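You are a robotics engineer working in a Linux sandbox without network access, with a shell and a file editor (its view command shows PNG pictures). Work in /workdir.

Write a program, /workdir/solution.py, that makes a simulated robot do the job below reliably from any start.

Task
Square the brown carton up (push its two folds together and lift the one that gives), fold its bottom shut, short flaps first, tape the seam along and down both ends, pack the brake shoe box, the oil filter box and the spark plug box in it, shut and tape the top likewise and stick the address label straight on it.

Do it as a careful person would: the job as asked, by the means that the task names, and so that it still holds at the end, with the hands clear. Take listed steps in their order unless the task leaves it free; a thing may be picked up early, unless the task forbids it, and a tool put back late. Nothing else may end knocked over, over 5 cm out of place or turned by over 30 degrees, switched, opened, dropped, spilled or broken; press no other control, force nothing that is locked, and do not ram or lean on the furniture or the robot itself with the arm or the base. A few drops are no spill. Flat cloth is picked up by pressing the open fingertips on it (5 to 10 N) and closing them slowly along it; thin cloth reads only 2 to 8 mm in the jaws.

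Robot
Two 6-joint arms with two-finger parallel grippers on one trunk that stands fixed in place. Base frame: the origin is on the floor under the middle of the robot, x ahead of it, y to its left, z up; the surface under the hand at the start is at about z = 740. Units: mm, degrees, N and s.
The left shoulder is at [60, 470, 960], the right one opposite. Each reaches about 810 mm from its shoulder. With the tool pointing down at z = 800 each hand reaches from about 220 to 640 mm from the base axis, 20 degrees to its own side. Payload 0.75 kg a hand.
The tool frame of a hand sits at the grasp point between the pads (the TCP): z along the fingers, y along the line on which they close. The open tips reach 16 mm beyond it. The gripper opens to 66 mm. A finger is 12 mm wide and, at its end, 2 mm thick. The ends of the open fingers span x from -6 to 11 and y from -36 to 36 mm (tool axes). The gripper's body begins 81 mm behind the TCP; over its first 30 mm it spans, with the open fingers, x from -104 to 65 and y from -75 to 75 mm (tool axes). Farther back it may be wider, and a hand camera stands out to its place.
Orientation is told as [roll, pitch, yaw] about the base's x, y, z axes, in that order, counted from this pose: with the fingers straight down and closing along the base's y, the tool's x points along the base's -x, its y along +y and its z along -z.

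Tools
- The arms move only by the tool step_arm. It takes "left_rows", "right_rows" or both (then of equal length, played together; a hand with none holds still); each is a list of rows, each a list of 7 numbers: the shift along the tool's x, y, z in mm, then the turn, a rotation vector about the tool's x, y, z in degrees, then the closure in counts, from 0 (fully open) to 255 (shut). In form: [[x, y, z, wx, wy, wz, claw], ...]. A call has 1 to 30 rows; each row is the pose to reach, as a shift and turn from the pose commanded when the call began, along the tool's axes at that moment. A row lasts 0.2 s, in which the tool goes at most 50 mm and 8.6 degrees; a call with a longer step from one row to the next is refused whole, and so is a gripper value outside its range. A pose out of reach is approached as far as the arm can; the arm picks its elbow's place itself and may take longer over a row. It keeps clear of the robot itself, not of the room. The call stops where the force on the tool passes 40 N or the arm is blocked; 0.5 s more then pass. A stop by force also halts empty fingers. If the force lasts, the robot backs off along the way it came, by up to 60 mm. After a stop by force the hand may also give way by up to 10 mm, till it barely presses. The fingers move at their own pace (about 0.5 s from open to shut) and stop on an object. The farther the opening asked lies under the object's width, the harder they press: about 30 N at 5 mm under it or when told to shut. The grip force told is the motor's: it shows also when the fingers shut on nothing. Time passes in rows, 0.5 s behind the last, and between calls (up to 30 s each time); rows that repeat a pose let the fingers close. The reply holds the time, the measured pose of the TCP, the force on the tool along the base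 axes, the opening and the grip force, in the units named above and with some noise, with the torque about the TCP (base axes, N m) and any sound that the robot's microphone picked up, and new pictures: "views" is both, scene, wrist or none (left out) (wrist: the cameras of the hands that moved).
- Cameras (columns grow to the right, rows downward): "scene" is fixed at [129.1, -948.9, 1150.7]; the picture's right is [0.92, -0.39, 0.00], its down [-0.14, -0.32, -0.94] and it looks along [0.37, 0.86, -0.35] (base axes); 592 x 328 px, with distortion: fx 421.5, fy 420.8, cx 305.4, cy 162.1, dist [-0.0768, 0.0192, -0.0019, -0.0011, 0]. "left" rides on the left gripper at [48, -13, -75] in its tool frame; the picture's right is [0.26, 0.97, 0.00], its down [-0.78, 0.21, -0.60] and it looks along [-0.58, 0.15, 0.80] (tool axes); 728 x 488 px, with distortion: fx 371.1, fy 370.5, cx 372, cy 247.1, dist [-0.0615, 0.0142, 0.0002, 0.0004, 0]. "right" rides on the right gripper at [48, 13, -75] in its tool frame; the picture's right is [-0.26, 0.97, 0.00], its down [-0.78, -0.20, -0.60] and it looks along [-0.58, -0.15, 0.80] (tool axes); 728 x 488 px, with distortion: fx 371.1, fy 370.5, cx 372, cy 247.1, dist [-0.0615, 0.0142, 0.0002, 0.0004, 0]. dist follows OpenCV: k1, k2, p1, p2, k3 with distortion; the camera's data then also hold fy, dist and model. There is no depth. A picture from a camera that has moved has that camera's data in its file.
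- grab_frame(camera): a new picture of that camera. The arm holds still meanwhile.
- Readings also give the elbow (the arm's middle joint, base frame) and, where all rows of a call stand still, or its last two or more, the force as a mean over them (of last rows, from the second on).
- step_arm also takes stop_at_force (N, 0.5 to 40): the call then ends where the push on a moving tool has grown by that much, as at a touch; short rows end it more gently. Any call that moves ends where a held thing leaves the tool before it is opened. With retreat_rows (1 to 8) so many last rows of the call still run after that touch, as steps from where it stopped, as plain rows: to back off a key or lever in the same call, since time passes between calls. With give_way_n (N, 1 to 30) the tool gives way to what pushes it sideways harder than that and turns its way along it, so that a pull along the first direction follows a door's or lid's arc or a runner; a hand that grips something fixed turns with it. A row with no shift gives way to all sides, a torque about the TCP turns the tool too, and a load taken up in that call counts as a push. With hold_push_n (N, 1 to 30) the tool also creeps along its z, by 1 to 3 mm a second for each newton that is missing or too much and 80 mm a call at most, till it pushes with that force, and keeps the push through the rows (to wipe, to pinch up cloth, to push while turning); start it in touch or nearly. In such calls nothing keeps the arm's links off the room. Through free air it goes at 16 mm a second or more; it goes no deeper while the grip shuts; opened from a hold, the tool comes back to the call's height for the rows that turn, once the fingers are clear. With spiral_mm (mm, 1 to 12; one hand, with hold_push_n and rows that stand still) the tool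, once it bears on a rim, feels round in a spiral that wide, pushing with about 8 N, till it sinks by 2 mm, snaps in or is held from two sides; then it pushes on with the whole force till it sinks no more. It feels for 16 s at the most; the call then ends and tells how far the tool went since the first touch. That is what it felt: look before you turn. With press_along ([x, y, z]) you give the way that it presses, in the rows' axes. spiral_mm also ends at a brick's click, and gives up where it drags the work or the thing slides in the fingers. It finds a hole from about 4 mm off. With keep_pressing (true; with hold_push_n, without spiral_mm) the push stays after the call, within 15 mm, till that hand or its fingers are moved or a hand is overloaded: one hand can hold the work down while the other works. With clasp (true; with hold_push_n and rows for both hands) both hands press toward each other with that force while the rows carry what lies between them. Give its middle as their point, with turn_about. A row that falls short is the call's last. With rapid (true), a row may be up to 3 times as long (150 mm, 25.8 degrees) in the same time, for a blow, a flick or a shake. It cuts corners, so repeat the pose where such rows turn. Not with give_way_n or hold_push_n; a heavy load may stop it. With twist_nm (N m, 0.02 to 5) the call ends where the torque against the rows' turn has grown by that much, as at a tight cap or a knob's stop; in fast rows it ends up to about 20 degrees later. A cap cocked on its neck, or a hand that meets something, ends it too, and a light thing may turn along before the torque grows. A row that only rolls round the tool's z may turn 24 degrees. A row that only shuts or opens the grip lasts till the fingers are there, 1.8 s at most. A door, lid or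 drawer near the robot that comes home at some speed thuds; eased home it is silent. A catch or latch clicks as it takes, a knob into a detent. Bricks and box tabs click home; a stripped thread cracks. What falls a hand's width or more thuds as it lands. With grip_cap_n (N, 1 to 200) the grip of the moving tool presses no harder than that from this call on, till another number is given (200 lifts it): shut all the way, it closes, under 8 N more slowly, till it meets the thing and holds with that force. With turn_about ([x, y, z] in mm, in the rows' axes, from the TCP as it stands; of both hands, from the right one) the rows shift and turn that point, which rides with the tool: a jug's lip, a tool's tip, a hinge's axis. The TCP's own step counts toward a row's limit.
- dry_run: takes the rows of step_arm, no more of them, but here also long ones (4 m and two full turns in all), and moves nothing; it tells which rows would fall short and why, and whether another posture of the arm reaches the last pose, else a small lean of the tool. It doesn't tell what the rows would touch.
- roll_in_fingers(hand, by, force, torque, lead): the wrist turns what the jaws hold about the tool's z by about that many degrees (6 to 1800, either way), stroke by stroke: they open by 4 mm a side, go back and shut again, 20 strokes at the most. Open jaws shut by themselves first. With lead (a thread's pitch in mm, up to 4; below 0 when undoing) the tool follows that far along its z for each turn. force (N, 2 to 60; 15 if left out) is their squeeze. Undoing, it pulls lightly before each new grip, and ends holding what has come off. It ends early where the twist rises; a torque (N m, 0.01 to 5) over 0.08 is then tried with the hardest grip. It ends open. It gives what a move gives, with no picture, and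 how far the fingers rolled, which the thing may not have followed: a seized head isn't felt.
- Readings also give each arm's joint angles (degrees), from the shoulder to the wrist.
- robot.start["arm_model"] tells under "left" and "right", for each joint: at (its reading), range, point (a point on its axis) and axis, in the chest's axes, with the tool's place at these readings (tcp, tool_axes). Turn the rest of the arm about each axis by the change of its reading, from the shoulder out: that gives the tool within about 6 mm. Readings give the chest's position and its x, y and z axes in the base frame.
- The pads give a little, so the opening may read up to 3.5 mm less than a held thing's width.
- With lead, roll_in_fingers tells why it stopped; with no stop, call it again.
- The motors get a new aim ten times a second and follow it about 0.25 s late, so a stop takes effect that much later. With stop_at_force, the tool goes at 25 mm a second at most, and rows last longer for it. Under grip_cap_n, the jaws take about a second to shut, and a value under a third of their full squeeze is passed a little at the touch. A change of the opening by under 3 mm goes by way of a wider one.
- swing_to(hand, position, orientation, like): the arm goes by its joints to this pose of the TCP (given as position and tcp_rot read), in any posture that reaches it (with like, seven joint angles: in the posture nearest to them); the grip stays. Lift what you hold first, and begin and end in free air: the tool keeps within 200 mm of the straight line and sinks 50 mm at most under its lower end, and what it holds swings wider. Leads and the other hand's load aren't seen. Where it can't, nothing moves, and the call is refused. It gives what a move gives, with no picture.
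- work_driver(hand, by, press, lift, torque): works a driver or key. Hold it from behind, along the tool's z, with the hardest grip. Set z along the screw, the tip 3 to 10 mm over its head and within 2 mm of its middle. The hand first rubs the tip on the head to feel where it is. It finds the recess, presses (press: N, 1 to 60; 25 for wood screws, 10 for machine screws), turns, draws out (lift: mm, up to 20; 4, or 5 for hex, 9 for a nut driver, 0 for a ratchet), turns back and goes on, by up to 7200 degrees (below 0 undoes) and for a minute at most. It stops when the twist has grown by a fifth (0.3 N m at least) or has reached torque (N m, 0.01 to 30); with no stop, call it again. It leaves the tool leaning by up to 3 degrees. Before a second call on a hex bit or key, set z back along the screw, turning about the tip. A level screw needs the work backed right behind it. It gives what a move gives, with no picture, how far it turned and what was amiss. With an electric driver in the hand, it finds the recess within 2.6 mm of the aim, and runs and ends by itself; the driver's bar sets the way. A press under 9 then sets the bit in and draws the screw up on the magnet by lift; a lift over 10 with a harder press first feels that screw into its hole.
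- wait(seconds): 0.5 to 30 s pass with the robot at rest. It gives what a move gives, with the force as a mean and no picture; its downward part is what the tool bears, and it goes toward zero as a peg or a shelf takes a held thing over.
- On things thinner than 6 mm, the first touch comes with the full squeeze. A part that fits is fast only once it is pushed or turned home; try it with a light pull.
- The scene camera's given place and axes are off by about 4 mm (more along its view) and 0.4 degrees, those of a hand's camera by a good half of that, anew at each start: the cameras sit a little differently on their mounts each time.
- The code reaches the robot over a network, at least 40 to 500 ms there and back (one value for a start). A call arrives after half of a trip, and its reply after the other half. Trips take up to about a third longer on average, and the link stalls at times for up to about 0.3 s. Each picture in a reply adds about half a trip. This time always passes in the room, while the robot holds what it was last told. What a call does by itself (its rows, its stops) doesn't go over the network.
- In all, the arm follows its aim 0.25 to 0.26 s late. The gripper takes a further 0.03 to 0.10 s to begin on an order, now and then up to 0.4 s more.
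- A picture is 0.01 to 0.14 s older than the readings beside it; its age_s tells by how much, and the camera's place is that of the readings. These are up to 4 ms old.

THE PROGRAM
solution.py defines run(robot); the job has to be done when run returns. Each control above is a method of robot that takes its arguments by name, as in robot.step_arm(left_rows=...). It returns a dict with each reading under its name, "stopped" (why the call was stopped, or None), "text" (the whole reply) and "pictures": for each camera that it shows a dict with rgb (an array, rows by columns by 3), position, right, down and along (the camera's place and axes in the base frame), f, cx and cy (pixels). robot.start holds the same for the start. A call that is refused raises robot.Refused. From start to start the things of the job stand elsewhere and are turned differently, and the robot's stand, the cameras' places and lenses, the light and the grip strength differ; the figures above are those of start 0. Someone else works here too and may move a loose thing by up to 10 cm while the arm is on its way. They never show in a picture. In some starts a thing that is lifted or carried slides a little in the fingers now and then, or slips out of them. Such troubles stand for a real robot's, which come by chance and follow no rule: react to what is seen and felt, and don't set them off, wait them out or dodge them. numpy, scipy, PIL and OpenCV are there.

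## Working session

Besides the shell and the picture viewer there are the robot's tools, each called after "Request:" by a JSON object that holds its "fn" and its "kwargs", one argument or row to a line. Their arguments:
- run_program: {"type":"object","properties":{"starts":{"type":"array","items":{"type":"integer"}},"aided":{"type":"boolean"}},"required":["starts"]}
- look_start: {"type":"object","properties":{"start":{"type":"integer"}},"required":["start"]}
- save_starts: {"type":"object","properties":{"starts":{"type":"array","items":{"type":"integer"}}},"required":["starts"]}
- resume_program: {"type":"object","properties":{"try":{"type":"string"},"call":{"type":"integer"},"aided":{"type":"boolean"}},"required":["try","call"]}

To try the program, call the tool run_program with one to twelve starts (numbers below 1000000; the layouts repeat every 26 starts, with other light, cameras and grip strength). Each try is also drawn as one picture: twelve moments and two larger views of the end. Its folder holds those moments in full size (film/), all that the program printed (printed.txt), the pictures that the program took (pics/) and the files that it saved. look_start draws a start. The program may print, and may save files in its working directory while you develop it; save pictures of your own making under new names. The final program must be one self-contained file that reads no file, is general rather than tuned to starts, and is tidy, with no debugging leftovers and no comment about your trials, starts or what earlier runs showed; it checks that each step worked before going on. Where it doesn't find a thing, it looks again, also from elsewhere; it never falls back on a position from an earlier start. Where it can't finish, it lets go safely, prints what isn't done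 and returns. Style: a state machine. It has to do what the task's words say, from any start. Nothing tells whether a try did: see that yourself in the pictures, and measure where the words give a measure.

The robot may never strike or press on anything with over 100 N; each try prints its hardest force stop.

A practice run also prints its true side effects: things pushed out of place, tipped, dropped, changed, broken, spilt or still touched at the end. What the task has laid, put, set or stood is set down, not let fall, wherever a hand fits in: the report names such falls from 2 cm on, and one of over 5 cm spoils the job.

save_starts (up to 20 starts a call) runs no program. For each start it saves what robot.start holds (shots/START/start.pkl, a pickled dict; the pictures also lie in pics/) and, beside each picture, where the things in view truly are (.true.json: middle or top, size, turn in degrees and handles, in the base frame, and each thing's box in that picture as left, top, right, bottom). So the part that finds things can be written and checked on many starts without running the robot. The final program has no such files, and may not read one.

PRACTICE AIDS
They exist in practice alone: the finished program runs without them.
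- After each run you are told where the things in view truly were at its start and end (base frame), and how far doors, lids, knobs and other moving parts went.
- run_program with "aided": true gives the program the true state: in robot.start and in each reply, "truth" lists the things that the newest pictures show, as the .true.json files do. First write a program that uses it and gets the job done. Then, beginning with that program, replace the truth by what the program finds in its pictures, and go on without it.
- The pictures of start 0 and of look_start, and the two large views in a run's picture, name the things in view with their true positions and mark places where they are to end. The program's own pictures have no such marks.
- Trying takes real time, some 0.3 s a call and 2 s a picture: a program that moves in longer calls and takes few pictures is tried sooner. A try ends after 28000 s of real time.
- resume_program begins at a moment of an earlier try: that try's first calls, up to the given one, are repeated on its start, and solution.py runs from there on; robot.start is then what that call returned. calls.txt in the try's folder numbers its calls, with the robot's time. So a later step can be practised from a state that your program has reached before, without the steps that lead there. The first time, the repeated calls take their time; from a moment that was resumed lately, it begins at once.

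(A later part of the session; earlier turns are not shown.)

```bash
cd /workdir; cat fin/way.py
```

```text
def tip_at(at, z, y, point=TIP):
    """The tool pose with the fingers along z, closing along y, and the tool's `point` at `at`."""
    R = aim(z, y)
    return pose(at - R @ point, R)


def leaning(R, about_x=(0,), about_y=(0,)):
    return np.array([R @ rx(a) @ ry(b) for a in about_x for b in about_y])


def one_finger(R, toward, width):
    """In tool axes, the tip of the finger that lies more `toward` a direction."""
    side = np.sign(R[:, :, 1] @ toward)
    return TIP - EZ + np.outer(side * (width / 2 + 1), EY)


def path_of(carton, x, y, turn, steps):
    """The carton at even steps of a shift to (x, y) and a turn."""
    return [carton.moved(*(carton.T[:2, 3] + s * (vec(x, y) - carton.T[:2, 3])), carton.yaw + s * turn)
            for s in np.linspace(0, 1, steps + 1)]


def seam(carton):
    """Frame in the middle of the carton's upper face: x along the seam toward the right hand's side, z up."""
    near = carton.wall(carton.facing('right', SHORT_SIDES))
    return pose(carton.T[:3, 3] + 52.3 * EZ, rz(heading(near[:3, 2])))


def gun_on(face, x, z, lean=64.0):
    """The gun's frame with its roller at (x, z) of the seam's frame and its handle leaning ahead."""
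    return face @ pose((x, 0, z), aim(EY, -EX) @ rz(lean)) @ pose(-ROLLER)


def gun_tipped(home, pitch, height=0.0):
    """The gun at its place on the table, tipped up about its nose."""
    return home @ pose((150, 0, height), ry(pitch)) @ pose((-150, 0, 0))


def label_grip(label, x, z, grip):
    """The tool pose with the fingertips x from the label's near end and z over it; `grip` is the hand's yaw and way up."""
    return label @ tip_at(vec(x - LABEL_LENGTH / 2, 0, z), rz(grip[0]) @ ry(25) @ EX, grip[1] * EZ)


def tippings(carton, end, x, y, turn):
    """Paths just over the table that bring one end of the carton up and its middle to (x, y)."""
    axis, start = EX if abs(carton.T[2, 0]) < 0.5 else EZ, carton.T[:3, 3]
    shift = vec(x, y, start[2]) - start
    moves = np.linspace(0, 1, 2 + int(max(np.linalg.norm(shift) / 50, abs(turn) / 15)))
    for angle in (-90, 90, -180, 180):
        if end * (carton.T[:3, :3] @ expm(angle * axis))[2, 1] > 0.9:
            rolls = np.linspace(0, 1, 1 + abs(angle) // 15)
            for shares in ([(m, 0) for m in moves] + [(1, r) for r in rolls[1:]], [(0, r) for r in rolls] + [(m, 1) for m in moves[1:]]):
                path = [carton.but(pose(start + m * shift, rz(m * turn) @ carton.T[:3, :3] @ expm(r * angle * axis))) for m, r in shares]
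                yield [carton, *[k.over_table(14) for k in path], path[-1].over_table(2)]


PLAY, GRIPPED_AT, USUAL_HOLD = 6.5, -82.0, vec(-100, 0, 29, 84, -6.5)
STRADDLE, HOLD_AT, STRIP_STARTS = 30.0, -90.0, (-55.0, 15.0)


def strip(first):
    """The stages of a strip of tape: the roller's x and z in the seam's frame, the gun's lean, the push down and inward."""
    cut = [(113 + max(12, -26.6 * math.sin(math.radians(lean - 70.2))), -52, lean, 0, 3) for lean in (54, 46, 40, 34, 26)]
    return {'hover': [(first, 45, 64, 0, 0)], 'land': [(first, 13, 64, 0, 0), (first, 13, 64, 6, 0)],
            'along': [(max(first + 10, 65), 13, 64, 6, 0)], 'to the edge': [(106, 13, 64, 6, 0)],
            'over': [(106, 18, 64, 0, 0), (137, 14, 64, 0, 0)], 'round': [(137, -6, 64, 0, 0), (128, -6, 64, 0, 0)],
            'against': [(125, -6, 64, 0, 2.5), (125, -9, 64, 0, 6)], 'down': [(125, -9, 64, 0, 6), (125, -52, 64, 0, 6)], 'cut': cut,
            'away': [(cut[-1][0], -52, 26, 0, 0), (160, -52, 26, 0, 0), (200, 80, 26, 0, 0)]}


class Planner:
    """Finds the hands' runs for the steps of the job, round the boxes in `blocks`; each plan is None if there is none."""

    def __init__(self, arms, blocks):
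        self.arm, self.blocks = arms, blocks

    def together(self, **keys):
        plan, beside = {}, None
        for hand in keys:
            plan[hand] = beside = choose(self.arm[hand], keys[hand], beside=beside)
            if not beside:
                return None
        return plan

    def passes(self, cartons, margin=8.0):
        need = min(margin, cartons[0].gap(self.blocks) - 1)
        return all(carton.gap(self.blocks) >= need for carton in cartons[1:])

    def viewpoint(self, hand, target, side, ranges, spread=35.0):
        """The hand's camera looks at the target from about that side."""
        along = (AXES @ CAMERA[hand][:3, :3] @ rx(14))[:, :, 2]
        off = np.degrees(np.arccos(np.clip(along @ -unit(side), -1, 1)))
        near = off < spread
        poses = [poses_at(target - far * along[near], AXES[near], CAMERA[hand][:3, 3]) for far in ranges]
        cost = np.add.outer(np.arange(len(ranges)), 6 * (off[near] / spread) ** 2).ravel()
        return choose(self.arm[hand], [Key(np.concatenate(poses), self.blocks, cost, OPEN, False)])

    def drag(self, carton, x, y, turn, hands=HANDS):
        """Fingertips pressed on the flat carton draw it over the table."""
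        path = path_of(carton, x, y, turn, 2 + int(abs(turn) / 15))
        if not self.passes(path):
            return None
        spots = [vec(a, b, 0) for a, b in ((-135, 0), (-100, 100), (-100, -100), (0, 110))]
        spot = max(spots, key=lambda p: unit(p) @ path[len(path) // 2].T[1, :3]) if len(hands) == 2 else 0 * EX
        keys = {}
        for hand in hands:
            at = [apply(k.T, (spot if hand == 'left' else -spot) + 3 * EZ) for k in path]
            pull = 4 * unit(at[-1] - at[0] + 1e-6) - 7 * EZ
            keys[hand] = [pointing(at[0] + 30 * EZ, self.blocks, -EZ, 50, touch=False), pointing(at[0], self.blocks, -EZ, 50, push=-7 * EZ),
                          *[pointing(p, self.blocks, -EZ, 50, push=pull) for p in at[1:]],
                          pointing(at[-1] + 30 * EZ, self.blocks, -EZ, 50, touch=False)]
        return self.together(**keys)

    def square(self, carton, squeeze=9.0):
        """The folds are pushed together, the right one is lifted, and the creases are bent on till the tube stays square.

        The squeeze opens the carton only if it bears low on the left fold and high on the right one.
        """
        C = pose((*carton.wall('front')[:2, 3], TABLE), rz(carton.yaw)) @ pose(-7 * EX * (carton.shear < 15))

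        def right(angle, outward=0.0, push=0.0):
            on_wall = vec(np.interp(angle, (2, 30, 64), (151.6, 148.7, 140)), 0, np.interp(angle, (30, 64), (-5.3, -2.5)))
            return vec(110 + outward, 0, 3.5) + ry(-angle) @ on_wall, np.interp(angle, (18, 30, 54, 75), (8, 18, 48, 58)), push

        if carton.shear < 15:
            stages = ((2, 24, squeeze), (9, 24, squeeze), (18, 24, squeeze), (30, 28, 4), (42, 35, 1.5), (54, 43, 0))
            pairs = [((vec(-116, 0, 30), 24, 0), (vec(279, 0, 30), 8, 0)), ((vec(-112, 0, 4), 24, 0), right(2, 16)),
                     *[((vec(-110, 0, 3.3 + (tilt - 24) / 8), tilt, push), right(angle, 0, push)) for angle, tilt, push in stages]]
        else:
            pairs = [((vec(-135, 0, 30), 43, 0), right(carton.shear, 35)), ((vec(-113, 0, 6), 43, 0), right(carton.shear))]
        pairs += [((vec(-113, 0, 6), 43, 0), right(angle)) for angle in (64, 75, 86) if angle > carton.shear]
        pairs += [((vec(110, 0, 5) + ry(tip) @ vec(-222, 0, 0), 43 + tip / 3, 0), right(92)) for tip in (0, 12, 24, 36, 46, 28, 12, 0)]
        pairs += [((vec(-135, 0, 9), 43, 0), right(92, 35)), ((vec(-150, 0, 50), 35, 0), (vec(165, 0, 170), 58, 0))]
        opened = [carton.but(C @ pose(vec(0, 0, 3.5) + ry(-shear) @ vec(75, 0, 0)), shear) for shear in (30, 60, 90)]
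        if min(k.gap(self.blocks) for k in opened) < 9:
            return None
        plan = {}
        for hand, sign, stages in zip(HANDS, (1, -1), zip(*pairs)):
            runs = [choose(self.arm[hand], [Key(C @ tip_at(at + y * EY, ry(-sign * tilt) @ -EZ, sign * EY, vec(-1.5, 0, 15)), self.blocks,
                                                abs(y) / 150, OPEN - abs(y), push=sign * push * C[:3, 0]) for at, tilt, push in stages])
                    for y in (0, -22, 22)]
            plan[hand] = min(runs, key=lambda run: run.cost if run else math.inf)
        return plan if all(plan.values()) else None

    def carry(self, path):
        """The carton is clasped between the open hands and goes through these poses."""
        if not self.passes(path):
            return None
        sides = SHORT_SIDES if abs(path[0].T[2, 0]) < 0.5 else LONG_SIDES
        tilts = np.arange(-48, 49, 6)
        slant = np.tile(np.abs(np.sin(np.radians(tilts))), 2)
        best = None
        for line in (0, 1):
            def key(carton, side, off, push=0.0):
                wall = carton.wall(side)
                R = np.concatenate([leaning(aim(-wall[:3, 2], way * wall[:3, line]), about_y=tilts) for way in (1, -1)])
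                poses = poses_at(wall[:3, 3] + np.outer(1.5 + off + 5 * slant, wall[:3, 2]), R, TIP)
                return Key(poses, self.blocks + carton.blocks(), 3 * slant ** 2, OPEN, off < 5, -push * wall[:3, 2])

            keys = {}
            for hand in HANDS:
                side = path[0].facing(hand, sides)
                keys[hand] = [key(path[0], side, 22), key(path[0], side, 0), *[key(k, side, 0, 6) for k in path],
                              key(path[-1], side, 0), key(path[-1], side, 22)]
            best = min(best, self.together(**keys), key=cost_of)
        return best

    def slide(self, carton, x, y, turn):
        """Two fingertips on opposite walls move the standing carton over the table."""
        path = path_of(carton, x, y, turn, 1 + int(max(abs(turn) / 15, np.linalg.norm(vec(x, y) - carton.T[:2, 3]) / 40)))
        if not self.passes(path):
            return None

        def key(k, side, off, push=0.0):
            at, out = k.wall(side)[:3, 3] + 10 * EZ, k.wall(side)[:3, 2]
            return pointing(at + (1.5 + off) * out, self.blocks + k.blocks(), -out - 0.5 * EZ, touch=off < 5, push=-push * out)

        keys = {}
        for hand in HANDS:
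            side = carton.moved(x, y, carton.yaw + turn / 2).facing(hand)
            keys[hand] = [key(carton, side, 20), key(carton, side, 2), *[key(k, side, 2, 4.5) for k in path],
                          key(path[-1], side, 2), key(path[-1], side, 20)]
        return self.together(**keys)

    def short_flaps(self, carton, end):
        """Each open hand folds a short flap in with one finger and pinches it against its wall, so that it stays down."""
        keys = {}
        for hand in HANDS:
            side = carton.facing(hand, SHORT_SIDES)
            wall, upright = carton.wall(side), carton.flap(side, end, 0)
            R = np.concatenate([leaning(aim(-EZ, way * wall[:3, 2]), way * np.arange(0, 25, 6), range(-24, 25, 6)) for way in (1, -1)])

            def key(at, blocks, width=OPEN, straight=0, **more):
                poses = [poses_at(at + x * wall[:3, 0], R, one_finger(R, -wall[:3, 2], width)) for x in (-12, 0, 12)]
                cost = np.tile(straight * (R[:, :, 2] @ wall[:3, 2] / 0.2) ** 2, 3)
                return Key(np.concatenate(poses), self.blocks + blocks, cost, width, **more)

            def rest(angle):
                return carton.folded(SHORT_SIDES, end, angle).blocks((side, end))

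            first = carton.flap(side, end, min(carton.flaps[side, end], 0))
            keys[hand] = [key(apply(first, (0, 54, 22)), carton.blocks(), touch=False), key(apply(first, (0, 54, 2.5)), rest(0))]
            for angle in (15, 35, 55, 75, 95):
                flap = carton.flap(side, end, angle)
                keys[hand].append(key(apply(flap, (0, 54, 2.5)), rest(angle), push=-3.5 * flap[:3, 2]))
            long_parts = carton.blocks()[:6]
            keys[hand] += [key(apply(upright, (0, -34, -52)), rest(125), straight=2, push=-2 * EZ),
                           key(apply(upright, (0, -36, -16)), long_parts, 17, 4, push=-2 * EZ)]
        return self.together(**keys)

    def holding(self, carton, height, push=0.0):
        """The left fingertips astride the seam at its far end, leaving room for the gun."""
        face = seam(carton)
        R = np.concatenate([rz(yaw) @ leaning(aim(-EZ, way * face[:3, 1]), about_y=range(-50, 51, 10)) for way in (1, -1) for yaw in (-12, 0, 12)])
        poses = poses_at(apply(face, (HOLD_AT, 0, height + 1)), R, TIP - EZ)
        blocks = self.blocks + carton.blocks() + GUN.at(gun_on(face, -55, 13)).blocks()
        return Key(poses, blocks, (R[:, :, 2] @ face[:3, 0] - 0.5) ** 2 * 8, STRADDLE, push=-push * EZ)

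    def long_flaps(self, carton, end):
        """The hands fold the long flaps, the right one first; the left ends with a fingertip on each."""
        face, keys = seam(carton), {}
        sides = {hand: carton.facing(hand, LONG_SIDES) for hand in HANDS}
        angles = {hand: np.linspace(carton.flaps[sides[hand], end] - 3, 90, count) for hand, count in zip(HANDS, (7, 6))}
        angles['right'] = np.append(angles['right'], 90)
        stages = [carton.but(flaps={(sides[hand], end): angles[hand][i] for hand in HANDS}) for i in range(7)]

        def key(hand, stage, off, push=0.0):
            flap, out = stage.flap(sides[hand], end), carton.wall(sides[hand])[:3, 2]
            blocks = self.blocks + (stage.blocks() if off > 5 else stage.blocks((sides[hand], end)))
            at = apply(flap, (0, 61, 1.5 + off)) + (HOLD_AT if hand == 'left' else HOLD_AT + 55) * face[:3, 0]
            how = dict(touch=off < 5, push=-push * flap[:3, 2])
            if hand == 'right':
                return pointing(at, blocks, -flap[:3, 2] - EZ - 0.6 * out - 0.6 * face[:3, 0], **how)
            rolls = np.linspace(0, min(90 - stage.flaps[sides[hand], end], 80), 6)
            R = np.concatenate([leaning(aim(-flap[:3, 2], way * flap[:3, 1]), way * rolls, range(-50, 51, 10)) for way in (1, -1)])
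            if off > 5:
                at = at - 12 * flap[:3, 2] - 30 * R[:, :, 2]
            return Key(poses_at(at, R, one_finger(R, -flap[:3, 1], STRADDLE)), blocks, width=STRADDLE, **how)

        for hand in HANDS:
            keys[hand] = [key(hand, stages[0], 20), key(hand, stages[0], 1), *[key(hand, stage, 1, 4.5) for stage in stages[1:]]]
        keys['left'][-1] = self.holding(stages[-1], 0, 5)
        return self.together(**keys)

    def hold(self, carton):
        return self.together(left=[self.holding(carton, 25), self.holding(carton, 0), self.holding(carton, 0, 5)])

    def brace(self, carton):
        """The left fingertips against the far wall."""
        face = seam(carton)
        return self.together(left=[pointing(apply(face, (-113.5 - off, 0, -27)), self.blocks + carton.blocks(), face[:3, 0] - EZ, touch=off < 5)
                                   for off in (25, 1)])

    def spread(self, carton):
        """The long top flaps are bent outward, to make room for the hand."""
        keys = {}
        for hand, along in zip(HANDS, (-1, 1)):
            side, ahead = carton.facing(hand, LONG_SIDES), along * seam(carton)[:3, 0]

            def key(angle, off, push=0.0, height=0.0):
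                stage = carton.folded(LONG_SIDES, TOP, angle)
                flap = stage.flap(side, TOP)
                at = apply(flap, (0, 58, -1.5 - off)) + 25 * ahead + height * EZ
                return pointing(at, self.blocks + stage.blocks((side, TOP)), -EZ - 0.9 * ahead, 35, push=push * flap[:3, 2])

            first = max(carton.flaps[long, TOP] for long in LONG_SIDES)
            keys[hand] = [key(first, 16, height=50), key(first, 16), key(first, 1),
                          *[key(angle, 1, 4.5) for angle in np.linspace(first, -75, 5)[1:]], key(-50, 1), key(-30, 5, height=35)]
        return self.together(**keys)

    def tape(self, carton, first, hold):
        """The gun hangs at one end of its play in the fingers and lies at the other while it is pressed on the top."""
        keys = [Key(gun_on(seam(carton), x, z, lean) @ inv(gun_in_hand(np.append(hold[:4], PLAY if down else -PLAY))),
                    self.blocks + carton.blocks(), width=22, touch=False) for x, z, lean, down, _ in sum(strip(first).values(), [])]
        return self.together(right=keys)

    def carry_gun(self, goal, hold, blocks=()):
        """The hanging gun goes to a pose by an even turn, which keeps its weight from twisting it in the fingers."""
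        arm, grip = self.arm['right'], inv(gun_in_hand(hold))
        held = [ball for T, half in GUN.at(inv(grip)).blocks() for ball in balls((-half, half), T)]
        shifts = np.array(list(itertools.product((-80, -40, 0, 40), (-60, 0, 60), (-40, 0, 40, 80, 120))))
        keys = []
        for s in np.linspace(0, 1, 7)[1:]:
            T, bulge = blend(arm.goal, goal @ grip, s), math.sin(math.pi * s)
            keys.append(Key([pose(bulge * shift) @ T for shift in shifts], self.blocks + list(blocks),
                            (((shifts - 40 * EZ) / 60) ** 2).sum(1), 22, False, held=held if s < 1 else ()))
        return choose(arm, keys, arm.q)

    def pick_gun(self, home):
        """The handle is gripped from above and drawn up, the nose staying on the table till the gun hangs."""
        stages = ((0, 100, 0), (0, 29, 0), (30, 150, 10), (60, 273, 20), (80, 353, 28))
        return choose(self.arm['right'], [Key(home @ pose((GRIPPED_AT + ahead, HANDLE_MIDDLE[1], z), ry(-tilt) @ DOWN), self.blocks, width=54, touch=False)
                                          for ahead, z, tilt in stages])

    def lay_gun(self, home, hold, start=None):
        """The gun's nose is set on the table and its handle lowered."""
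        def key(pitch, height):
            slipped = vec(*hold[:3], hold[3] * pitch / 70, 0)
            return Key(gun_tipped(home, pitch, height) @ inv(gun_in_hand(slipped)), self.blocks, width=22, touch=False)

        return choose(self.arm['right'], [key(70, 8), *[key(pitch, 0) for pitch in np.linspace(70, 0, 8)]], start)

    def pinch_label(self, hand, label, grip, carton):
        return choose(self.arm[hand], [Key(label_grip(label, x, z, grip), self.blocks + carton.blocks(), (grip[0] / 20) ** 2, 26)
                                       for x, z in ((-40, 12), (-15, 0), (17, 0), (18, 20), (22, 50), (22, 100))])

    def lay_label(self, hand, place, grip, carton):
        """One hand brings the label and slides out from under it while the other presses it on."""
        blocks, ahead = self.blocks + carton.blocks(), place[:3, 0]
        bring = [Key(label_grip(place, x, z, grip), blocks, width=12) for x, z in ((17, 100), (17, 6), (17, 6), (-10, 5), (-50, 5), (-70, 60))]
        press = [pointing(apply(place, (15, 0, z)), blocks, -EZ - ahead, 40, touch=z < 5, push=-push * EZ)
                 for z, push in ((60, 0), (30, 0), (1, 0), (1, 8), (1, 0), (30, 0))]
        return self.together(**{hand: bring, other(hand): press})

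    def dab(self, hand, at, carton):
        return self.together(**{hand: [pointing(at + z * EZ, self.blocks + carton.blocks(), -EZ, 50, touch=z < 5, push=-push * EZ)
                                       for z, push in ((25, 0), (1, 0), (1, 8), (1, 0), (25, 0))]})

    def reach_inside(self, carton):
        """Whether the left hand gets down to all of the carton's floor."""
        face, plan = seam(carton), {}
        R = np.concatenate([leaning(aim(-EZ, way * face[:3, 0]), about_y=range(-20, 21, 10)) for way in (1, -1)])
        for spot in itertools.product((-36, 36), (-35, 35)):
            plan[spot] = choose(self.arm['left'], [Key(poses_at(apply(face, (*spot, z)), R, TIP), self.blocks, width=OPEN) for z in (50, -85)])
        return plan if all(plan.values()) else None

    def shift_box(self, hand, box, places, costs, carton):
        """The grip on a box and the place for it that go best together: their cost, and runs to pick it up and set it down."""
        arm, blocks, best = self.arm[hand], self.blocks + carton.blocks(), (math.inf, None, None)

        def rise(T):
            return 130 if carton.contains(T[:3, 3]) else 70

        width, rolls = min(box.size[1] + 18, OPEN), (0, -6, 6, -12, 12)
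        places = np.concatenate([places @ pose(box.size[1] / 2 * abs(math.radians(roll)) * EZ, rx(roll)) for roll in rolls])
        costs = np.concatenate([costs + (roll / 7) ** 2 for roll in rolls])
        frames = [box.T @ pose(0 * EX, rz(turn)) for turn in ((0, 90) if box.size[0] == box.size[1] else (0,))]
        for pitch, frame, yaw in itertools.product((0, -10, 10, -20, 20, -30, 30), frames, (0, 180)):
            R = rz(yaw) @ DOWN @ ry(pitch)
            grip = pose((box.size[2] - min(18, box.size[2] - 8)) * EZ - R @ TIP, R)
            pick = choose(arm, [Key(raised(frame @ grip, s * rise(frame)), blocks, (pitch / 25) ** 2, width, False) for s in (1, 0, 1)])
            if not pick or pick.cost > best[0]:
                continue
            _, poses, cost = Key(places @ grip, blocks, costs, box.size[1] + 8, False).options(arm)
            for T, spent in zip(poses[:6], cost):
                put = choose(arm, [Key(raised(T, s * rise(T)), blocks, width=box.size[1] + 8, touch=False) for s in (1, 0.5, 0)])
                if put and pick.cost + put.cost + spent < best[0]:
                    best = (pick.cost + put.cost + spent, pick, put)
        return best


def footprints(box, xs, ys, yaws, frame):
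    """Frames for a box on a grid in a frame, and points round its foot in each."""
    local = np.array([pose((x, y, 0), rz(yaw)) for yaw in yaws for x in xs for y in ys])
    rim = np.array([(a, b, 0.3) for a in np.linspace(-0.5, 0.5, 7) for b in (-0.5, 0, 0.5)]) * box.size
    return frame @ local, local[:, :2, 3], rim @ local[:, :3, :3].transpose(0, 2, 1) + local[:, None, :3, 3]


# Where each box goes: along and across the carton, and whether it lies on the first box.
PACKING = {'brake shoe box': (35, 0, False), 'oil filter box': (28, 8, False), 'spark plug box': (23, 0, True)}
FLOOR = 7.0


def room_in_carton(rim, top):
    """How far a box's rim, in the seam's frame, is from the long walls and from where the short flaps sweep."""
    swept = math.sqrt(max(FLAP ** 2 - (TABLE + FLOOR + 95 - top) ** 2, 0))
    return 75.5 - np.abs(rim[..., 1]).max(-1), LONG / 2 - swept - np.abs(rim[..., 0]).max(-1)


def places_in(carton, name, box, packed):
    """Where a box can go in the carton, on its floor or on a box that is large enough, and what each place costs."""
    face, found = seam(carton), []
    for under in [None] + [mate for mate in packed if min(mate.size[:2] - box.size[:2]) > 10]:
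        level = under.T[2, 3] + under.size[2] if under else TABLE + FLOOR
        frame = raised(face, level + 3 - face[2, 3])
        places, at, rim = footprints(box, range(-60, 61, 2), range(-45, 46, 5), range(0, 180, 30), frame)
        side, ends = room_in_carton(rim, level + box.size[2])
        keep = (side > 4) & (ends > 2)
        points = apply(frame, rim[keep])
        gap = distances(points, [b for mate in packed if mate is not under for b in mate.blocks()], 20, -np.inf).min(1)
        if under:
            gap = np.minimum(gap, 8 + (under.size[:2] / 2 - np.abs(apply(inv(under.T), points)[..., :2])).min((1, 2)))
        *best, stacked = PACKING[name]
        cost = np.linalg.norm((np.abs(at[keep]) - best) * (1.5, 0.2), axis=1) + (np.maximum(12 - np.minimum(gap, side[keep]), 0) / 3) ** 2
        found.append((places[keep][gap > 4], cost[gap > 4] + 20 * (stacked != bool(under))))
    return [np.concatenate(part) for part in zip(*found)]
```

```bash
cd /workdir; sed -n 1,340p fin/job.py
```

```text
GUN_NAME, LABEL_NAME = 'tape gun', 'address label'
TAPING_SPOT, PACKING_SPOT, SQUARING_SPOT = vec(400, -90), vec(380, -10), vec(410, -170)
TAPING_YAWS = (-107, -101, -113, -95)
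GLANCE_FROM = {'left': vec(-0.25, 0.65, 0.75), 'right': vec(-0.25, -0.65, 0.75)}


def need(condition, otherwise):
    if not condition:
        raise Trouble(otherwise)
    return condition


def effort(steps, carton):
    """What it costs to do these steps with the carton so; infinite if one cannot be done."""
    total = 0.0
    for step in steps:
        total += cost_of(step(carton))
        if total == math.inf:
            break
    return total


class Bench:
    """The robot at its table: where things are, and the moves that the steps of the job have in common."""

    def __init__(self, robot):
        self.body = Body(robot)
        self.eyes, self.arm = Eyes(self.body), self.body.arm
        self.things, self.packed, self.edges, self.carton = {}, {}, [], None
        self.hold, self.gun_home = USUAL_HOLD, None

    def thing(self, name):
        return self.things.get(name) or self.packed[name].at(self.carton.T @ self.packed[name].T)

    def blocks(self, *without):
        without += tuple(arm.holds for arm in self.arm.values())
        return [b for name in (*self.things, *self.packed) if name not in without for b in self.thing(name).blocks()]

    def planner(self, *without):
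        return Planner(self.arm, self.blocks(*without))

    def on_table(self, points):
        """How far points are from the table's edges."""
        return np.min([-apply(inv(edge), points)[..., 0] for edge in self.edges], 0)

    def begin(self, plan, exactly=False):
        """The hands go to the starts of their runs, if need be after the idle ones have made way."""
        blocks = self.blocks() + self.carton.blocks()
        for made_way in (False, True):
            try:
                for hand, run in need(plan, 'the arms find no way to do it').items():
                    self.body.travel(hand, run.q[0], blocks, None if self.arm[hand].holds else run.widths[0])
                return self.body.settle(*plan) if exactly else None
            except NoWay:
                if made_way:
                    raise
                self.park()

    def park(self):
        for hand, arm in self.arm.items():
            if not arm.press.any() and not arm.holds:
                self.body.travel(hand, PARK, self.blocks() + self.carton.blocks())

    def views_of(self, target, hands=HANDS, ranges=(330, 280, 390), sides=GLANCE_FROM):
        """Pictures of a place from these hands and from the fixed camera."""
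        plan = {}
        for hand in hands:
            blocks = self.blocks() + self.carton.blocks() + self.arm[other(hand)].blocks() * bool(self.arm[other(hand)].press.any())
            plan[hand] = Planner(self.arm, blocks).viewpoint(hand, target, sides[hand], ranges)
        plan = {hand: run for hand, run in plan.items() if run}
        if plan:
            self.begin(plan)
        return [self.eyes.look(camera) for camera in (*plan, 'scene')]

    def glance(self):
        """Looks where the carton is and how it is folded; gives the pictures."""
        for ranges in ((330, 280, 390), (450, 390, 330)):
            views = self.views_of(self.carton.T[:3, 3], ranges=ranges)
            carton, fit = find_carton(views, self.carton, solids(self.blocks(*self.packed)))
            if fit.support > 0.45:
                self.carton = carton
                return views
        raise Trouble('the carton is not to be seen')

    def approach(self, plan):
        """Goes to the start of a plan for the carton, and sees that the carton is still there."""
        self.begin(plan)
        views, around = [self.eyes.look('scene')], solids(self.blocks(*self.packed))
        _, here = fit_carton(views, self.carton, around)
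        if here.support < 0.5:
            carton, there = fit_carton(views, self.carton, around, 130)
            if there.support > max(0.55, here.support + 0.2) and apart(carton.T, self.carton.T)[0] > 15:
                self.carton = carton
                raise Trouble('the carton has been moved')

    def search(self, name):
        """Looks for a thing on the table or in the carton, first where it was."""
        thing, around = self.thing(name), solids(self.blocks(name) + self.carton.blocks())
        for target in (thing.T[:3, 3], self.carton.T[:3, 3], vec(380, 250 if name in BOXES else -500, TABLE)):
            hands = [hand for hand, arm in self.arm.items() if not arm.press.any() and not arm.holds]
            views = self.views_of(target, hands, sides={hand: side + EZ for hand, side in GLANCE_FROM.items()})
            if name in BOXES:
                barred = [(self.gun_home[:3, 3], 200)]
                tries = [find_box(views, box, around, barred) for box in (BOXES[name], *BOXES[name].tumbled())]
            else:
                tries = [locate(views, thing, around, 130, range(-40, 41, 10))]
            found, fit = max(tries, key=lambda pair: pair[1].count * pair[1].support)
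            if fit.support > 0.45 and fit.count > 20:
                return self.note(name, found)
        raise Trouble(f'the {name} is not to be seen')

    def note(self, name, thing):
        self.things.pop(name, None)
        self.packed.pop(name, None)
        if name in BOXES and self.carton.contains(thing.T[:3, 3]):
            self.packed[name] = thing.at(inv(self.carton.T) @ raised(thing.T, max(TABLE + FLOOR - thing.T[2, 3], 0)))
        else:
            self.things[name] = thing

    def sight(self, name, hand):
        """The hand's camera tells where exactly a thing is; gives the shift from where it was thought to be, or None."""
        before = self.thing(name)
        thing, fit = locate([self.eyes.look(hand)], before, solids(self.blocks(name) + self.carton.blocks()))
        if fit.support < 0.45 or fit.count < 15:
            return None
        self.note(name, thing)
        return thing.T @ inv(before.T)

    def close_in(self, name, hand, run):
        """Goes to the start of a run that takes hold of a thing, and gives its poses for where the thing proves to be."""
        self.begin({hand: need(run, f'the {name} is out of reach')})
        shift = self.sight(name, hand)
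        if shift is None:
            self.search(name)
            raise Trouble(f'the {name} has been moved')
        return shift @ np.array(run.poses)

    def spots(self, carton, near, yaws):
        """Places where the carton would stand clear, with what speaks against each, the best first."""
        blocks, found = self.blocks(*self.packed), []
        for dx, dy, yaw in itertools.product(range(-80, 81, 20), range(-140, 101, 20), yaws):
            there = carton.moved(*(near + (dx, dy)), carton.yaw + wrap(yaw - carton.yaw, 180))
            gap = min(there.gap(blocks), self.on_table(there.T[:3, 3]) - 85)
            if gap > 8:
                found.append((math.hypot(dx, dy) / 20 + abs(yaw - yaws[0]) / 5 + max(0, 45 - gap) / 5, there))
        return sorted(found, key=lambda pair: pair[0])

    def best_spot(self, carton, steps, near, yaws):
        tried = ((against + effort(steps, there), there) for against, there in self.spots(carton, near, yaws)[:150])
        good = list(itertools.islice((pair for pair in tried if pair[0] < math.inf), 4))
        return min(need(good, 'there is no place where the arms can work on the carton'), key=lambda pair: pair[0])[1]

    def arrange(self, steps, near, yaws):
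        """Slides the carton to where the steps can be done, unless they can be done where it is."""
        for _ in range(3):
            if effort(steps, self.carton) < math.inf:
                return
            self.slide_to(self.best_spot(self.carton, steps, near, yaws))
        raise Trouble('the carton does not get to where the arms can work on it')

    def slide_to(self, goal, turn=None):
        """Slides the carton, with a new pair of walls between the fingertips for each quarter turn."""
        start = self.carton.yaw
        turn = wrap(goal.yaw - start) if turn is None else turn
        cuts = sorted((yaw for yaw in range(-585, 586, 90) if 14 < (yaw - start) * np.sign(turn) < abs(turn) - 14), reverse=bool(turn < 0))
        pivot = max(self.spots(self.carton, TAPING_SPOT, [0])[:12] or [(0, goal)], key=lambda pair: self.swing_room(pair[1]) - 2 * pair[0])[1]
        for yaw in (*cuts, start + turn):
            there = pivot if yaw in cuts else goal
            leg = wrap(yaw - self.carton.yaw)
            plan = self.planner(*self.packed).slide(self.carton, *there.T[:2, 3], leg)
            self.approach(plan)
            count = len(plan['left'].poses)
            self.body.play(plan, 1, 2, speed=5)
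            self.body.play(plan, 3, count - 3)
            self.carton = self.carton.moved(*there.T[:2, 3], yaw)
            self.body.play(plan, count - 2, count - 1)
        self.glance()

    def swing_room(self, carton):
        """How much room the carton has to turn where it stands, as far as that matters."""
        column = carton.T[:3, 3] * (1, 1, 0) + np.outer((770, 810, 850), EZ)
        return distances(column, [*self.blocks(*self.packed), ROBOT_STAND], 165, -np.inf).min()

    def tip_over(self, end, steps, near, yaws):
        """Lifts the carton, turns it with that end up and sets it down where the steps can be done."""
        turned = next(tippings(self.carton, end, *self.carton.T[:2, 3], 0))[-1].over_table()
        goal = self.best_spot(turned, steps, near, yaws)
        turn = wrap(goal.yaw - turned.yaw)
        for x, y, turn in ((*goal.T[:2, 3], turn * (abs(turn) < 50)), (*TAPING_SPOT, 0), (*self.carton.T[:2, 3], 0)):
            tried = [(self.planner().carry(path), path) for path in tippings(self.carton, end, x, y, turn)]
            plan, path = min(tried, key=lambda pair: cost_of(pair[0]))
            if plan:
                break
        self.approach(plan)
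        count = len(plan['left'].poses)
        self.body.play(plan, 1, 2, speed=4, hold=2)
        self.body.play(plan, 3, count - 4, speed=10)
        self.carton = path[-1].over_table()
        self.body.play(plan, count - 3, count - 1, speed=4)
        self.glance()
        need(end * self.carton.T[2, 1] > 0.9, 'the carton has not come to stand on its end')

    def free_places(self, name, ys, best):
        """Places for a box on the table, well clear of all else; with their costs and the box's rim at each."""
        places, _, rim = footprints(self.thing(name), range(230, 561, 20), ys, range(0, 180, 30), raised(np.eye(4), TABLE + 3))
        rim = rim + TABLE * EZ
        gap = distances(rim, self.blocks(name) + self.carton.blocks() + [ROBOT_STAND], 70, -np.inf).min(1)
        keep = (self.on_table(rim).min(1) > 20) & (gap > 25)
        return places[keep], ((70 - gap) / 6 + np.linalg.norm(places[:, :2, 3] - best, axis=1) / 40)[keep], rim[keep]

    def move_box(self, name, places, costs):
        """Takes a box from above and sets it down at the best of these places, or else where both hands reach it."""
        box = self.thing(name)
        for places, costs in ((places, costs), self.free_places(name, range(-10, 200, 15), (300, 150))[:2]):
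            tried = [(*self.planner(name).shift_box(hand, box, places, costs, self.carton), hand) for hand in HANDS]
            _, pick, put, hand = min(tried, key=lambda option: option[0])
            if pick:
                break
        need(pick, f'there is no way to bring the {name} to its place')
        pick.widths[0] = OPEN
        arm, (over, at, up) = self.arm[hand], self.close_in(name, hand, pick)
        self.body.move({hand: blend(at, over, 0.4)}, widths={hand: pick.widths[1]})
        self.body.settle(hand)
        self.body.move({hand: at}, speed=5)
        box = self.thing(name)
        need(abs(self.body.grip(hand, SHUT) - box.size[1]) < 7, f'the fingers have missed the {name}')
        held = box.at(inv(at) @ box.T)
        arm.holds, arm.held, arm.load = name, held.blocks(), (0.1, 10 * EZ)
        try:
            self.body.move({hand: up})
            self.begin({hand: put})
            need(arm.width > box.size[1] - 7, f'the {name} has slipped out of the fingers')
            self.body.move({hand: put.poses[1]})
            self.body.settle(hand)
            self.body.move({hand: put.poses[2]}, speed=5)
        except Trouble:
            if arm.width > box.size[1] - 7:
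                self.body.move({hand: raised(arm.goal, 20)})
                self.body.travel(hand, pick.q[2], self.blocks() + self.carton.blocks())
                self.body.move({hand: [up, raised(at, 2)]})
            raise
        landed = put.poses[2] @ held.T
        self.note(name, box.at(pose((*landed[:2, 3], TABLE + (landed[2, 3] > TABLE + 20) * (landed[2, 3] - TABLE - 3)), rz(heading(landed[:3, 0])))))
        arm.empty()
        self.body.grip(hand, put.widths[2])
        self.body.move({hand: put.poses[0]})
        self.body.grip(hand, OPEN)
        if self.sight(name, hand) is None:
            self.search(name)

    def take_gun(self):
        arm = self.arm['right']
        pick = self.planner(GUN_NAME).pick_gun(self.things[GUN_NAME].T)
        if pick:
            pick.widths[0] = OPEN
        over, at, *lift = self.close_in(GUN_NAME, 'right', pick)
        self.body.move({'right': blend(at, over, 0.5)}, widths={'right': 54})
        self.body.settle('right')
        self.body.move({'right': at}, speed=6)
        need(16 < self.body.grip('right', SHUT) < 28, 'the fingers have missed the tape gun')
        self.gun_home, arm.holds, arm.load = self.things.pop(GUN_NAME).T, GUN_NAME, (0.25, 0 * EZ)
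        self.body.move({'right': lift[:-1]}, speed=10)
        arm.load = (0.46, 110 * EZ)
        self.body.move({'right': lift[-1]}, speed=10)
        self.see_gun(vec(-100, 0, 29, self.hold[3], 0), (8, 0.6, 5, 8, 5))

    def see_gun(self, hold, doubt=(5, 0.6, 3, 3, 3)):
        """The right hand's camera tells how the gun sits in the fingers."""
        arm = self.arm['right']
        need(arm.width > 14, 'the tape gun has slipped out of the fingers')
        found, fit = fit_hold(self.eyes.look('right'), arm.actual, arm.width, hold, doubt)
        self.hold = found if fit.count > 20 else hold
        arm.held, arm.point = GUN.at(gun_in_hand(self.hold)).blocks(), apply(gun_in_hand(self.hold), ROLLER)

    def carry_gun(self, goal):
        blocks = self.carton.blocks() + self.arm['left'].blocks()
        run = need(self.planner().carry_gun(goal, self.hold, blocks), 'there is no way for the tape gun')
        self.body.move({'right': run.poses}, speed=16, turn=5)
        self.body.settle('right')
        self.see_gun(self.hold)

    def lay_gun(self):
        arm = self.arm['right']
        self.carry_gun(gun_tipped(self.gun_home, 70, 45))
        run = need(self.planner().lay_gun(self.gun_home, self.hold, arm.q), 'there is no way to lay the tape gun down')
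        self.body.move({'right': run.poses[0]})
        arm.load = (0.25, 0 * EZ)
        self.body.move({'right': run.poses[1:]}, speed=10)
        arm.empty()
        self.things[GUN_NAME] = GUN.at(self.gun_home)
        self.body.grip('right', OPEN)
        self.body.move({'right': raised(arm.goal, 80)}, speed=12)
        if self.sight(GUN_NAME, 'right') is None:
            self.search(GUN_NAME)

    def lift_off(self, hand, height=30.0):
        self.body.move(press={hand: NO_PUSH})
        self.body.move({hand: raised(self.arm[hand].goal, height)})

    def feel_table(self, plan):
        """Each hand, over the table at its run's second pose, touches it; the run is raised or lowered to suit."""
        poses = {hand: run.poses[1] for hand, run in plan.items()}

        def height(T):
            return min(apply(T, (x, 0, 15))[2] for x in (-1.5, 8.5)) - TABLE

        for depth in (4, 8, 12):
            self.body.move({hand: raised(T, -height(T) - depth) for hand, T in poses.items()}, speed=2, hold=1)
            if all(self.arm[hand].lag()[2] > 2 for hand in plan):
                break
        for hand, run in plan.items():
            level = height(self.arm[hand].actual)
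            run.poses = [raised(T, level) for T in run.poses]


class Job(Bench):
    """The state machine. Each state does one step, checks it and gives the next; after trouble it is entered again."""

    def __init__(self, robot):
        super().__init__(robot)
        self.strips, self.squeeze = {BOTTOM: [], TOP: []}, 9.0

    @property
    def end(self):
        return TOP if self.carton.T[2, 1] > 0 else BOTTOM

    def survey(self):
        views = []
        self.body.travel('right', PARK, UNSEEN, OPEN)
        for hand in HANDS:
            for q in SURVEY[hand]:
                self.body.travel(hand, vec(*q), UNSEEN, OPEN)
                views.append(self.eyes.look(hand))
            self.body.travel(hand, PARK, UNSEEN)
        views.append(self.eyes.look('scene'))
        self.eyes.learn_cameras(views)
        flat = FLAT.at(pose((*thickest(views, 'card', TABLE + 8, 240), TABLE), rz(-60)))
        things = {'carton': locate(views[-1:], flat, (), 80, range(-90, 90, 10), 12)[0]}
```

```bash
cd /workdir; sed -n 341,660p fin/job.py
```

```text
        self.eyes.calibrate(views, things, (70, 45, 25, 14), 14)
        things[GUN_NAME], things['label feeder'] = find_gun(views)[0], find_feeder(views)[0]
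        for name, box in BOXES.items():
            things[name] = find_box(views, box, (), [(things[GUN_NAME].T[:3, 3], 200)])[0]
        need(self.eyes.calibrate(views, things, (20, 12, 8, 5, 3, 3), 7) > 0.55, 'the pictures do not agree')
        self.carton = Carton(things.pop('carton').T).over_table()
        self.things, self.gun_home, self.edges = things, things[GUN_NAME].T, find_table(views)
        things[LABEL_NAME] = JUTTING_LABEL.at(things['label feeder'].T)
        things['leaflet'] = find_leaflet(views) or LEAFLET.at(pose((590, -200, TABLE)))
        for name in (GUN_NAME, 'label feeder', *BOXES):
            if locate(views, things[name])[1].support < 0.4:
                self.search(name)
        return self.make_room

    def make_room(self):
        """Boxes that lie where the carton or the hands will be are set aside."""
        fold = apply(self.carton.T, (-235, 0, 0))[:2]
        zones = [(TAPING_SPOT, 175), (PACKING_SPOT, 165), (fold, 105), (SQUARING_SPOT + (0, 235), 105)]

        def freedom(points):
            return np.min([np.linalg.norm(points[..., :2] - middle, axis=-1) - radius for middle, radius in zones], 0)

        for name, box in BOXES.items():
            if freedom(apply(self.things[name].T, footprints(box, [0], [0], [0], np.eye(4))[2])).min() < 0:
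                places, costs, rim = self.free_places(name, range(150, 451, 20), (360, 280))
                keep = freedom(rim).min(1) > 10
                self.move_box(name, places[keep], costs[keep])
                return self.make_room
        return self.square

    def square(self):
        for _ in range(4):
            if self.carton.shear > 15 or not self.drag_flat():
                break
        plan = self.planner().square(self.carton, self.squeeze)
        self.approach(plan)
        self.body.play(plan, 1, 1, speed=6)
        if self.carton.shear < 15:
            self.feel_table(plan)
            self.body.play(plan, 1, 2, speed=5)
            flat = self.span()
            self.body.play(plan, 3, 5, speed=5)
            if not 5 < flat - self.span() < 28:
                self.body.move({hand: run.poses[2] for hand, run in plan.items()}, dict.fromkeys(HANDS, NO_PUSH))
                self.body.move({hand: run.poses[1::-1] for hand, run in plan.items()})
                self.squeeze += 4
                raise Trouble('the carton has not opened')
        count = len(plan['left'].poses)
        self.body.play(plan, 6 if self.carton.shear < 15 else 2, count - 6, speed=7, hold=6)
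        self.body.play(plan, count - 5, count - 1, speed=9)
        self.carton = Carton(pose(self.carton.wall('front')[:3, 3], rz(self.carton.yaw)) @ pose((-7, 0, 75)), 88).over_table()
        self.glance()
        need(self.carton.shear > 78, 'the carton has not stayed square')
        return self.stand

    def span(self):
        """The distance between the fingertips of the two hands."""
        return np.linalg.norm(np.subtract(*(apply(arm.actual, (-1.5, 0, 15)) for arm in self.arm.values())))

    def drag_flat(self):
        """Draws the flat carton toward a better place for squaring it up; tells whether there was one."""
        planner = self.planner()
        now = cost_of(planner.square(self.carton)) + abs(self.carton.yaw + 93) / 2
        if now < 25:
            return False
        goal = self.best_spot(self.carton, [planner.square], SQUARING_SPOT, (-93, -87, -99))
        goal = goal.moved(*goal.T[:2, 3], -93 + wrap(goal.yaw + 93, 180))
        if now < cost_of(planner.square(goal)) + 20:
            return False
        here, turn = self.carton.T[:2, 3], wrap(goal.yaw - self.carton.yaw)
        legs = [(*(here + far * (goal.T[:2, 3] - here)), share * turn, hands) for far, share, hands in
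                ((1, 1, HANDS), (1, 0.5, HANDS), (0.5, 0.5, HANDS), (0.5, 0.25, HANDS), (1, 0, ['right']), (0.5, 0, ['right']))]
        plan, leg = next(((plan, leg) for leg in legs for plan in [planner.drag(self.carton, *leg)] if plan), (None, None))
        self.approach(plan)
        count = len(plan['right'].poses)
        self.body.play(plan, 1, 1, speed=4, hold=2)
        self.body.play(plan, 2, count - 2, speed=7)
        self.carton = self.carton.moved(leg[0], leg[1], self.carton.yaw + leg[2])
        self.body.move(press=dict.fromkeys(plan, NO_PUSH))
        self.body.play(plan, count - 1, count - 1)
        self.glance()
        return True

    def taping(self, end):
        """The steps that the next strip of tape takes, the cheapest to plan first."""
        planner, done = self.planner(GUN_NAME, *self.packed), len(self.strips[end])
        steps = [lambda k: planner.tape(k.folded(SIDES, end, 90), STRIP_STARTS[done], self.hold),
                 lambda k: planner.brace(k.folded(SIDES, end, 90))]
        planner_with_gun = self.planner(*self.packed)
        return steps + [planner_with_gun.hold if done else lambda k: planner_with_gun.long_flaps(k.folded(SHORT_SIDES, end, 88), end)]

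    def shutting(self, end):
        return self.taping(end) + [lambda k: self.planner(*self.packed).short_flaps(k, end)]

    def stand(self):
        if self.carton.T[2, 1] > -0.9:
            self.tip_over(BOTTOM, self.shutting(BOTTOM), TAPING_SPOT, TAPING_YAWS)
        return self.fold_short

    def fold_short(self):
        end = self.end
        self.arrange(self.shutting(end), TAPING_SPOT, TAPING_YAWS)
        plan = self.planner(*self.packed).short_flaps(self.carton, end)
        self.approach(plan)
        self.body.play(plan, 1, 7, speed=7)
        self.carton = self.carton.folded(SHORT_SIDES, end, 88)
        with contextlib.suppress(Stopped):
            self.body.play(plan, 8, 8, widths=dict.fromkeys(HANDS, 17), speed=7, hold=2)
        pinched = max(arm.width for arm in self.arm.values()) < 30
        with contextlib.suppress(Stopped):
            self.body.move({h: run.poses[7] for h, run in plan.items()}, dict.fromkeys(HANDS, NO_PUSH), dict.fromkeys(HANDS, OPEN), speed=7)
        self.body.move({h: [run.poses[6], raised(run.poses[6], 30)] for h, run in plan.items()}, dict.fromkeys(HANDS, NO_PUSH), speed=10)
        self.glance()
        need(pinched, 'a short flap has not been folded far enough')
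        return self.fold_long

    def fold_long(self):
        end = self.end
        self.arrange(self.taping(end), TAPING_SPOT, TAPING_YAWS)
        plan = self.planner(*self.packed).long_flaps(self.carton.folded(SHORT_SIDES, end, 88), end)
        self.approach(plan)
        self.body.play(plan, 1, 4, speed=6)
        if max(arm.lag() @ -unit(arm.press) for arm in self.arm.values()) > 22:
            self.let_go()
            self.glance()
            return self.fold_short
        self.body.play(plan, 5, 7, speed=6)
        self.carton = self.carton.folded(SIDES, end, 90)
        need(max(arm.lag()[2] for arm in self.arm.values()) < 12, 'the long flaps do not lie flat')
        self.lift_off('right', 60)
        return self.tape

    def tape(self):
        """One strip, from the top over the edge that faces the right hand and down that wall."""
        end = self.end
        if not self.arm['left'].press.any():
            if not self.strips[end]:
                return self.fold_long
            self.arrange(self.taping(end), TAPING_SPOT, TAPING_YAWS)
            plan = self.planner(*self.packed).hold(self.carton)
            self.approach(plan)
            self.body.play(plan, 1, 2, speed=5)
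        face, first = seam(self.carton), STRIP_STARTS[len(self.strips[end])]
        stages, ahead = strip(first), face[:3, 0]

        def roll(stage, braced=False, **how):
            poses, pushes = [], []
            for x, z, lean, down, inward in stages[stage]:
                play = self.hold[4] if (self.hold[4] > 0) == bool(down) else PLAY if down else -PLAY
                poses.append(gun_on(face, x, z, lean) @ inv(gun_in_hand(np.append(self.hold[:4], play))))
                pushes.append(-down * EZ - inward * ahead)
            self.hold = np.append(self.hold[:4], play)
            against = {'left': [-push - 0.3 * np.linalg.norm(push) * EZ for push in pushes]} if braced else {}
            self.body.move({'right': poses}, {'right': pushes, **against}, **how)

        self.take_gun()
        self.hold[4] = -PLAY
        need(self.planner(*self.packed).tape(self.carton, first, self.hold), 'the tape gun does not reach the seam as it hangs')
        self.carry_gun(gun_on(face, *stages['hover'][0][:3]))
        self.body.hears('rip')
        roll('land', speed=4, turn=2)
        for stage in ('along', 'to the edge'):
            self.see_gun(self.hold)
            roll(stage, speed=4)
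        need(self.body.hears('rip'), 'no tape has come off the roll')
        roll('over', speed=4, turn=2)
        self.see_gun(self.hold)
        roll('round', speed=3)
        self.lift_off('left')
        brace = self.planner(*self.packed).brace(self.carton)
        self.begin(brace)
        self.body.play(brace, 1, 1, speed=5)
        roll('down', True, speed=3)
        on_wall = self.body.hears('rip')
        roll('cut', True, speed=4, turn=2)
        self.body.move(press=dict.fromkeys(HANDS, NO_PUSH))
        roll('away', speed=6)
        cut = self.body.hears('snap')
        self.body.play(brace, 0, 0)
        self.lay_gun()
        self.glance()
        need(on_wall and cut, 'the tape has not gone down the end')
        self.strips[end].append(self.carton.facing('right', SHORT_SIDES))
        return self.turn if len(self.strips[end]) == 1 else self.flip if end == BOTTOM else self.label

    def turn(self):
        """Half a turn brings the other end of the seam round to the right hand."""
        if self.carton.facing('right', SHORT_SIDES) in self.strips[self.end] or abs(wrap(self.carton.yaw - TAPING_YAWS[0], 180)) > 40:
            untaped = next(side for side in SHORT_SIDES if side not in self.strips[self.end])
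            yaw = TAPING_YAWS[0] + 180 * (untaped == 'left')
            goal = self.best_spot(self.carton.moved(*self.carton.T[:2, 3], yaw), self.taping(self.end), TAPING_SPOT, TAPING_YAWS)
            self.slide_to(goal)
            return self.turn
        return self.tape

    def packing(self):
        planner = self.planner(*self.packed)
        return [planner.reach_inside, planner.spread]

    def flip(self):
        if self.carton.T[2, 1] < 0.9:
            self.tip_over(TOP, self.packing(), PACKING_SPOT, (-100, -90, -110))
        return self.spread

    def spread(self):
        self.arrange(self.packing(), PACKING_SPOT, (-100, -90, -110))
        plan = self.planner(*self.packed).spread(self.carton)
        self.approach(plan)
        self.body.play(plan, 1, 8, speed=7)
        self.carton = self.carton.folded(LONG_SIDES, TOP, -35)
        self.glance()
        need(max(self.carton.flaps[side, TOP] for side in LONG_SIDES) < -18, 'the long flaps have not stayed apart')
        return self.pack

    def pack(self):
        for name in BOXES:
            box = self.thing(name)
            rim = apply(inv(seam(self.carton)) @ box.T, footprints(box, [0], [0], [0], np.eye(4))[2])
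            if name not in self.packed or room_in_carton(rim, box.T[2, 3] + box.size[2])[1].min() < -4:
                others = [self.thing(mate) for mate in self.packed if mate != name]
                self.move_box(name, *places_in(self.carton, name, box, others))
                return self.pack
        return self.fold_short

    def labelling(self, carton):
        """The best way to fetch the label and lay it on one half of the top: its runs, the hand, the grip and the place."""
        planner, best = self.planner(LABEL_NAME, *self.packed), None
        for grip, hand in itertools.product(itertools.product((0, -15, 15, -30, 30), (1, -1)), HANDS):
            pinch = planner.pinch_label(hand, self.things['label feeder'].T @ LABEL, grip, carton)
            for side in (-35, 35) if pinch and pinch.cost < cost_of(best and best[0]) else ():
                place = seam(carton) @ pose((0, side, 0), rz(180 * (hand == 'right')))
                lay = planner.lay_label(hand, place, grip, carton)
                if lay and cost_of({**lay, 'pinch': pinch}) < cost_of(best and best[0]):
                    best = ({**lay, 'pinch': pinch}, hand, grip, place)
        return best

    def label(self):
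        self.arrange([lambda k: (self.labelling(k) or [None])[0]], TAPING_SPOT - (0, 40), (-100, -90, -110, -80))
        feeder = self.things['label feeder']
        views = self.views_of(apply(feeder.T @ LABEL, (-30, 0, 0)), ['left'], (220, 280, 340), {'left': vec(-0.5, 0.3, 0.8)})
        feeder, fit = locate(views[:1], feeder, solids(self.carton.blocks()))
        if fit.support > 0.35:
            self.things['label feeder'] = feeder
        plan, hand, grip, place = need(self.labelling(self.carton), 'the label is out of reach')
        pinch, mate, arm = {hand: plan['pinch']}, other(hand), self.arm[hand]
        self.begin(pinch)
        self.body.play(pinch, 1, 1)
        self.body.settle(hand)
        self.body.play(pinch, 2, 2, speed=4)
        self.body.grip(hand, SHUT)
        self.body.play(pinch, 3, 5, speed=5)
        self.things.pop(LABEL_NAME, None)
        arm.holds, arm.held = LABEL_NAME, [part((-35, 42), (-30, 30), (15, 110))]
        bring, press = {hand: plan[hand]}, {mate: plan[mate]}
        self.begin(bring)
        self.body.play(bring, 1, 1, speed=5)
        arm.empty()
        self.body.grip(hand, 12)
        self.body.travel(mate, plan[mate].q[1], self.blocks() + self.carton.blocks(), SHUT)
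        self.body.settle(mate)
        self.body.play(press, 2, 3, speed=5)
        self.body.play(bring, 3, 5, speed=4)
        self.body.play(press, 4, 5)
        self.body.travel(hand, PARK, self.blocks() + self.carton.blocks())
        for x in (-42, 45):
            dab = self.planner().dab(mate, apply(place, (x, 0, 0)), self.carton)
            self.begin(dab)
            self.body.play(dab, 1, 4, speed=5)
        views = self.glance()
        stuck, fit = locate(views[:-1], STUCK_LABEL.at(place), (), 30, range(-20, 21, 5), 5)
        need(fit.support > 0.5, 'the label is not to be seen on the carton')
        return self.finish

    def finish(self):
        self.park()

    def let_go(self):
        """Ends all pushes, draws the hands back and puts down what they hold."""
        self.body.move(press=dict.fromkeys(HANDS, NO_PUSH))
        for hand, arm in self.arm.items():
            if arm.holds in BOXES or not arm.holds and arm.width > 5:
                arm.empty()
                self.body.grip(hand, min(arm.width + 12, OPEN))
            with contextlib.suppress(NoWay):
                self.body.move({hand: [raised(arm.goal, 6) @ pose(-8 * EZ), raised(arm.goal, 45) @ pose(-20 * EZ)]})
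        if self.arm['right'].holds == GUN_NAME:
            self.see_gun(np.append(self.hold[:4], -PLAY))
            self.lay_gun()

    def run(self, state):
        troubles = {}
        while state:
            try:
                state = self.enter(state)
            except Trouble as why:
                print(f'{state.__name__}: {why}')
                troubles[state] = troubles.get(state, 0) + 1
                with contextlib.suppress(Trouble):
                    self.let_go()
                    if self.carton:
                        self.glance()
                if troubles[state] > 3:
                    print(f'Not done: {state.__name__} and what follows it.')
                    return

    def enter(self, state):
        return state()


def run(robot):
    job = Job(robot)
    job.run(job.survey)
```

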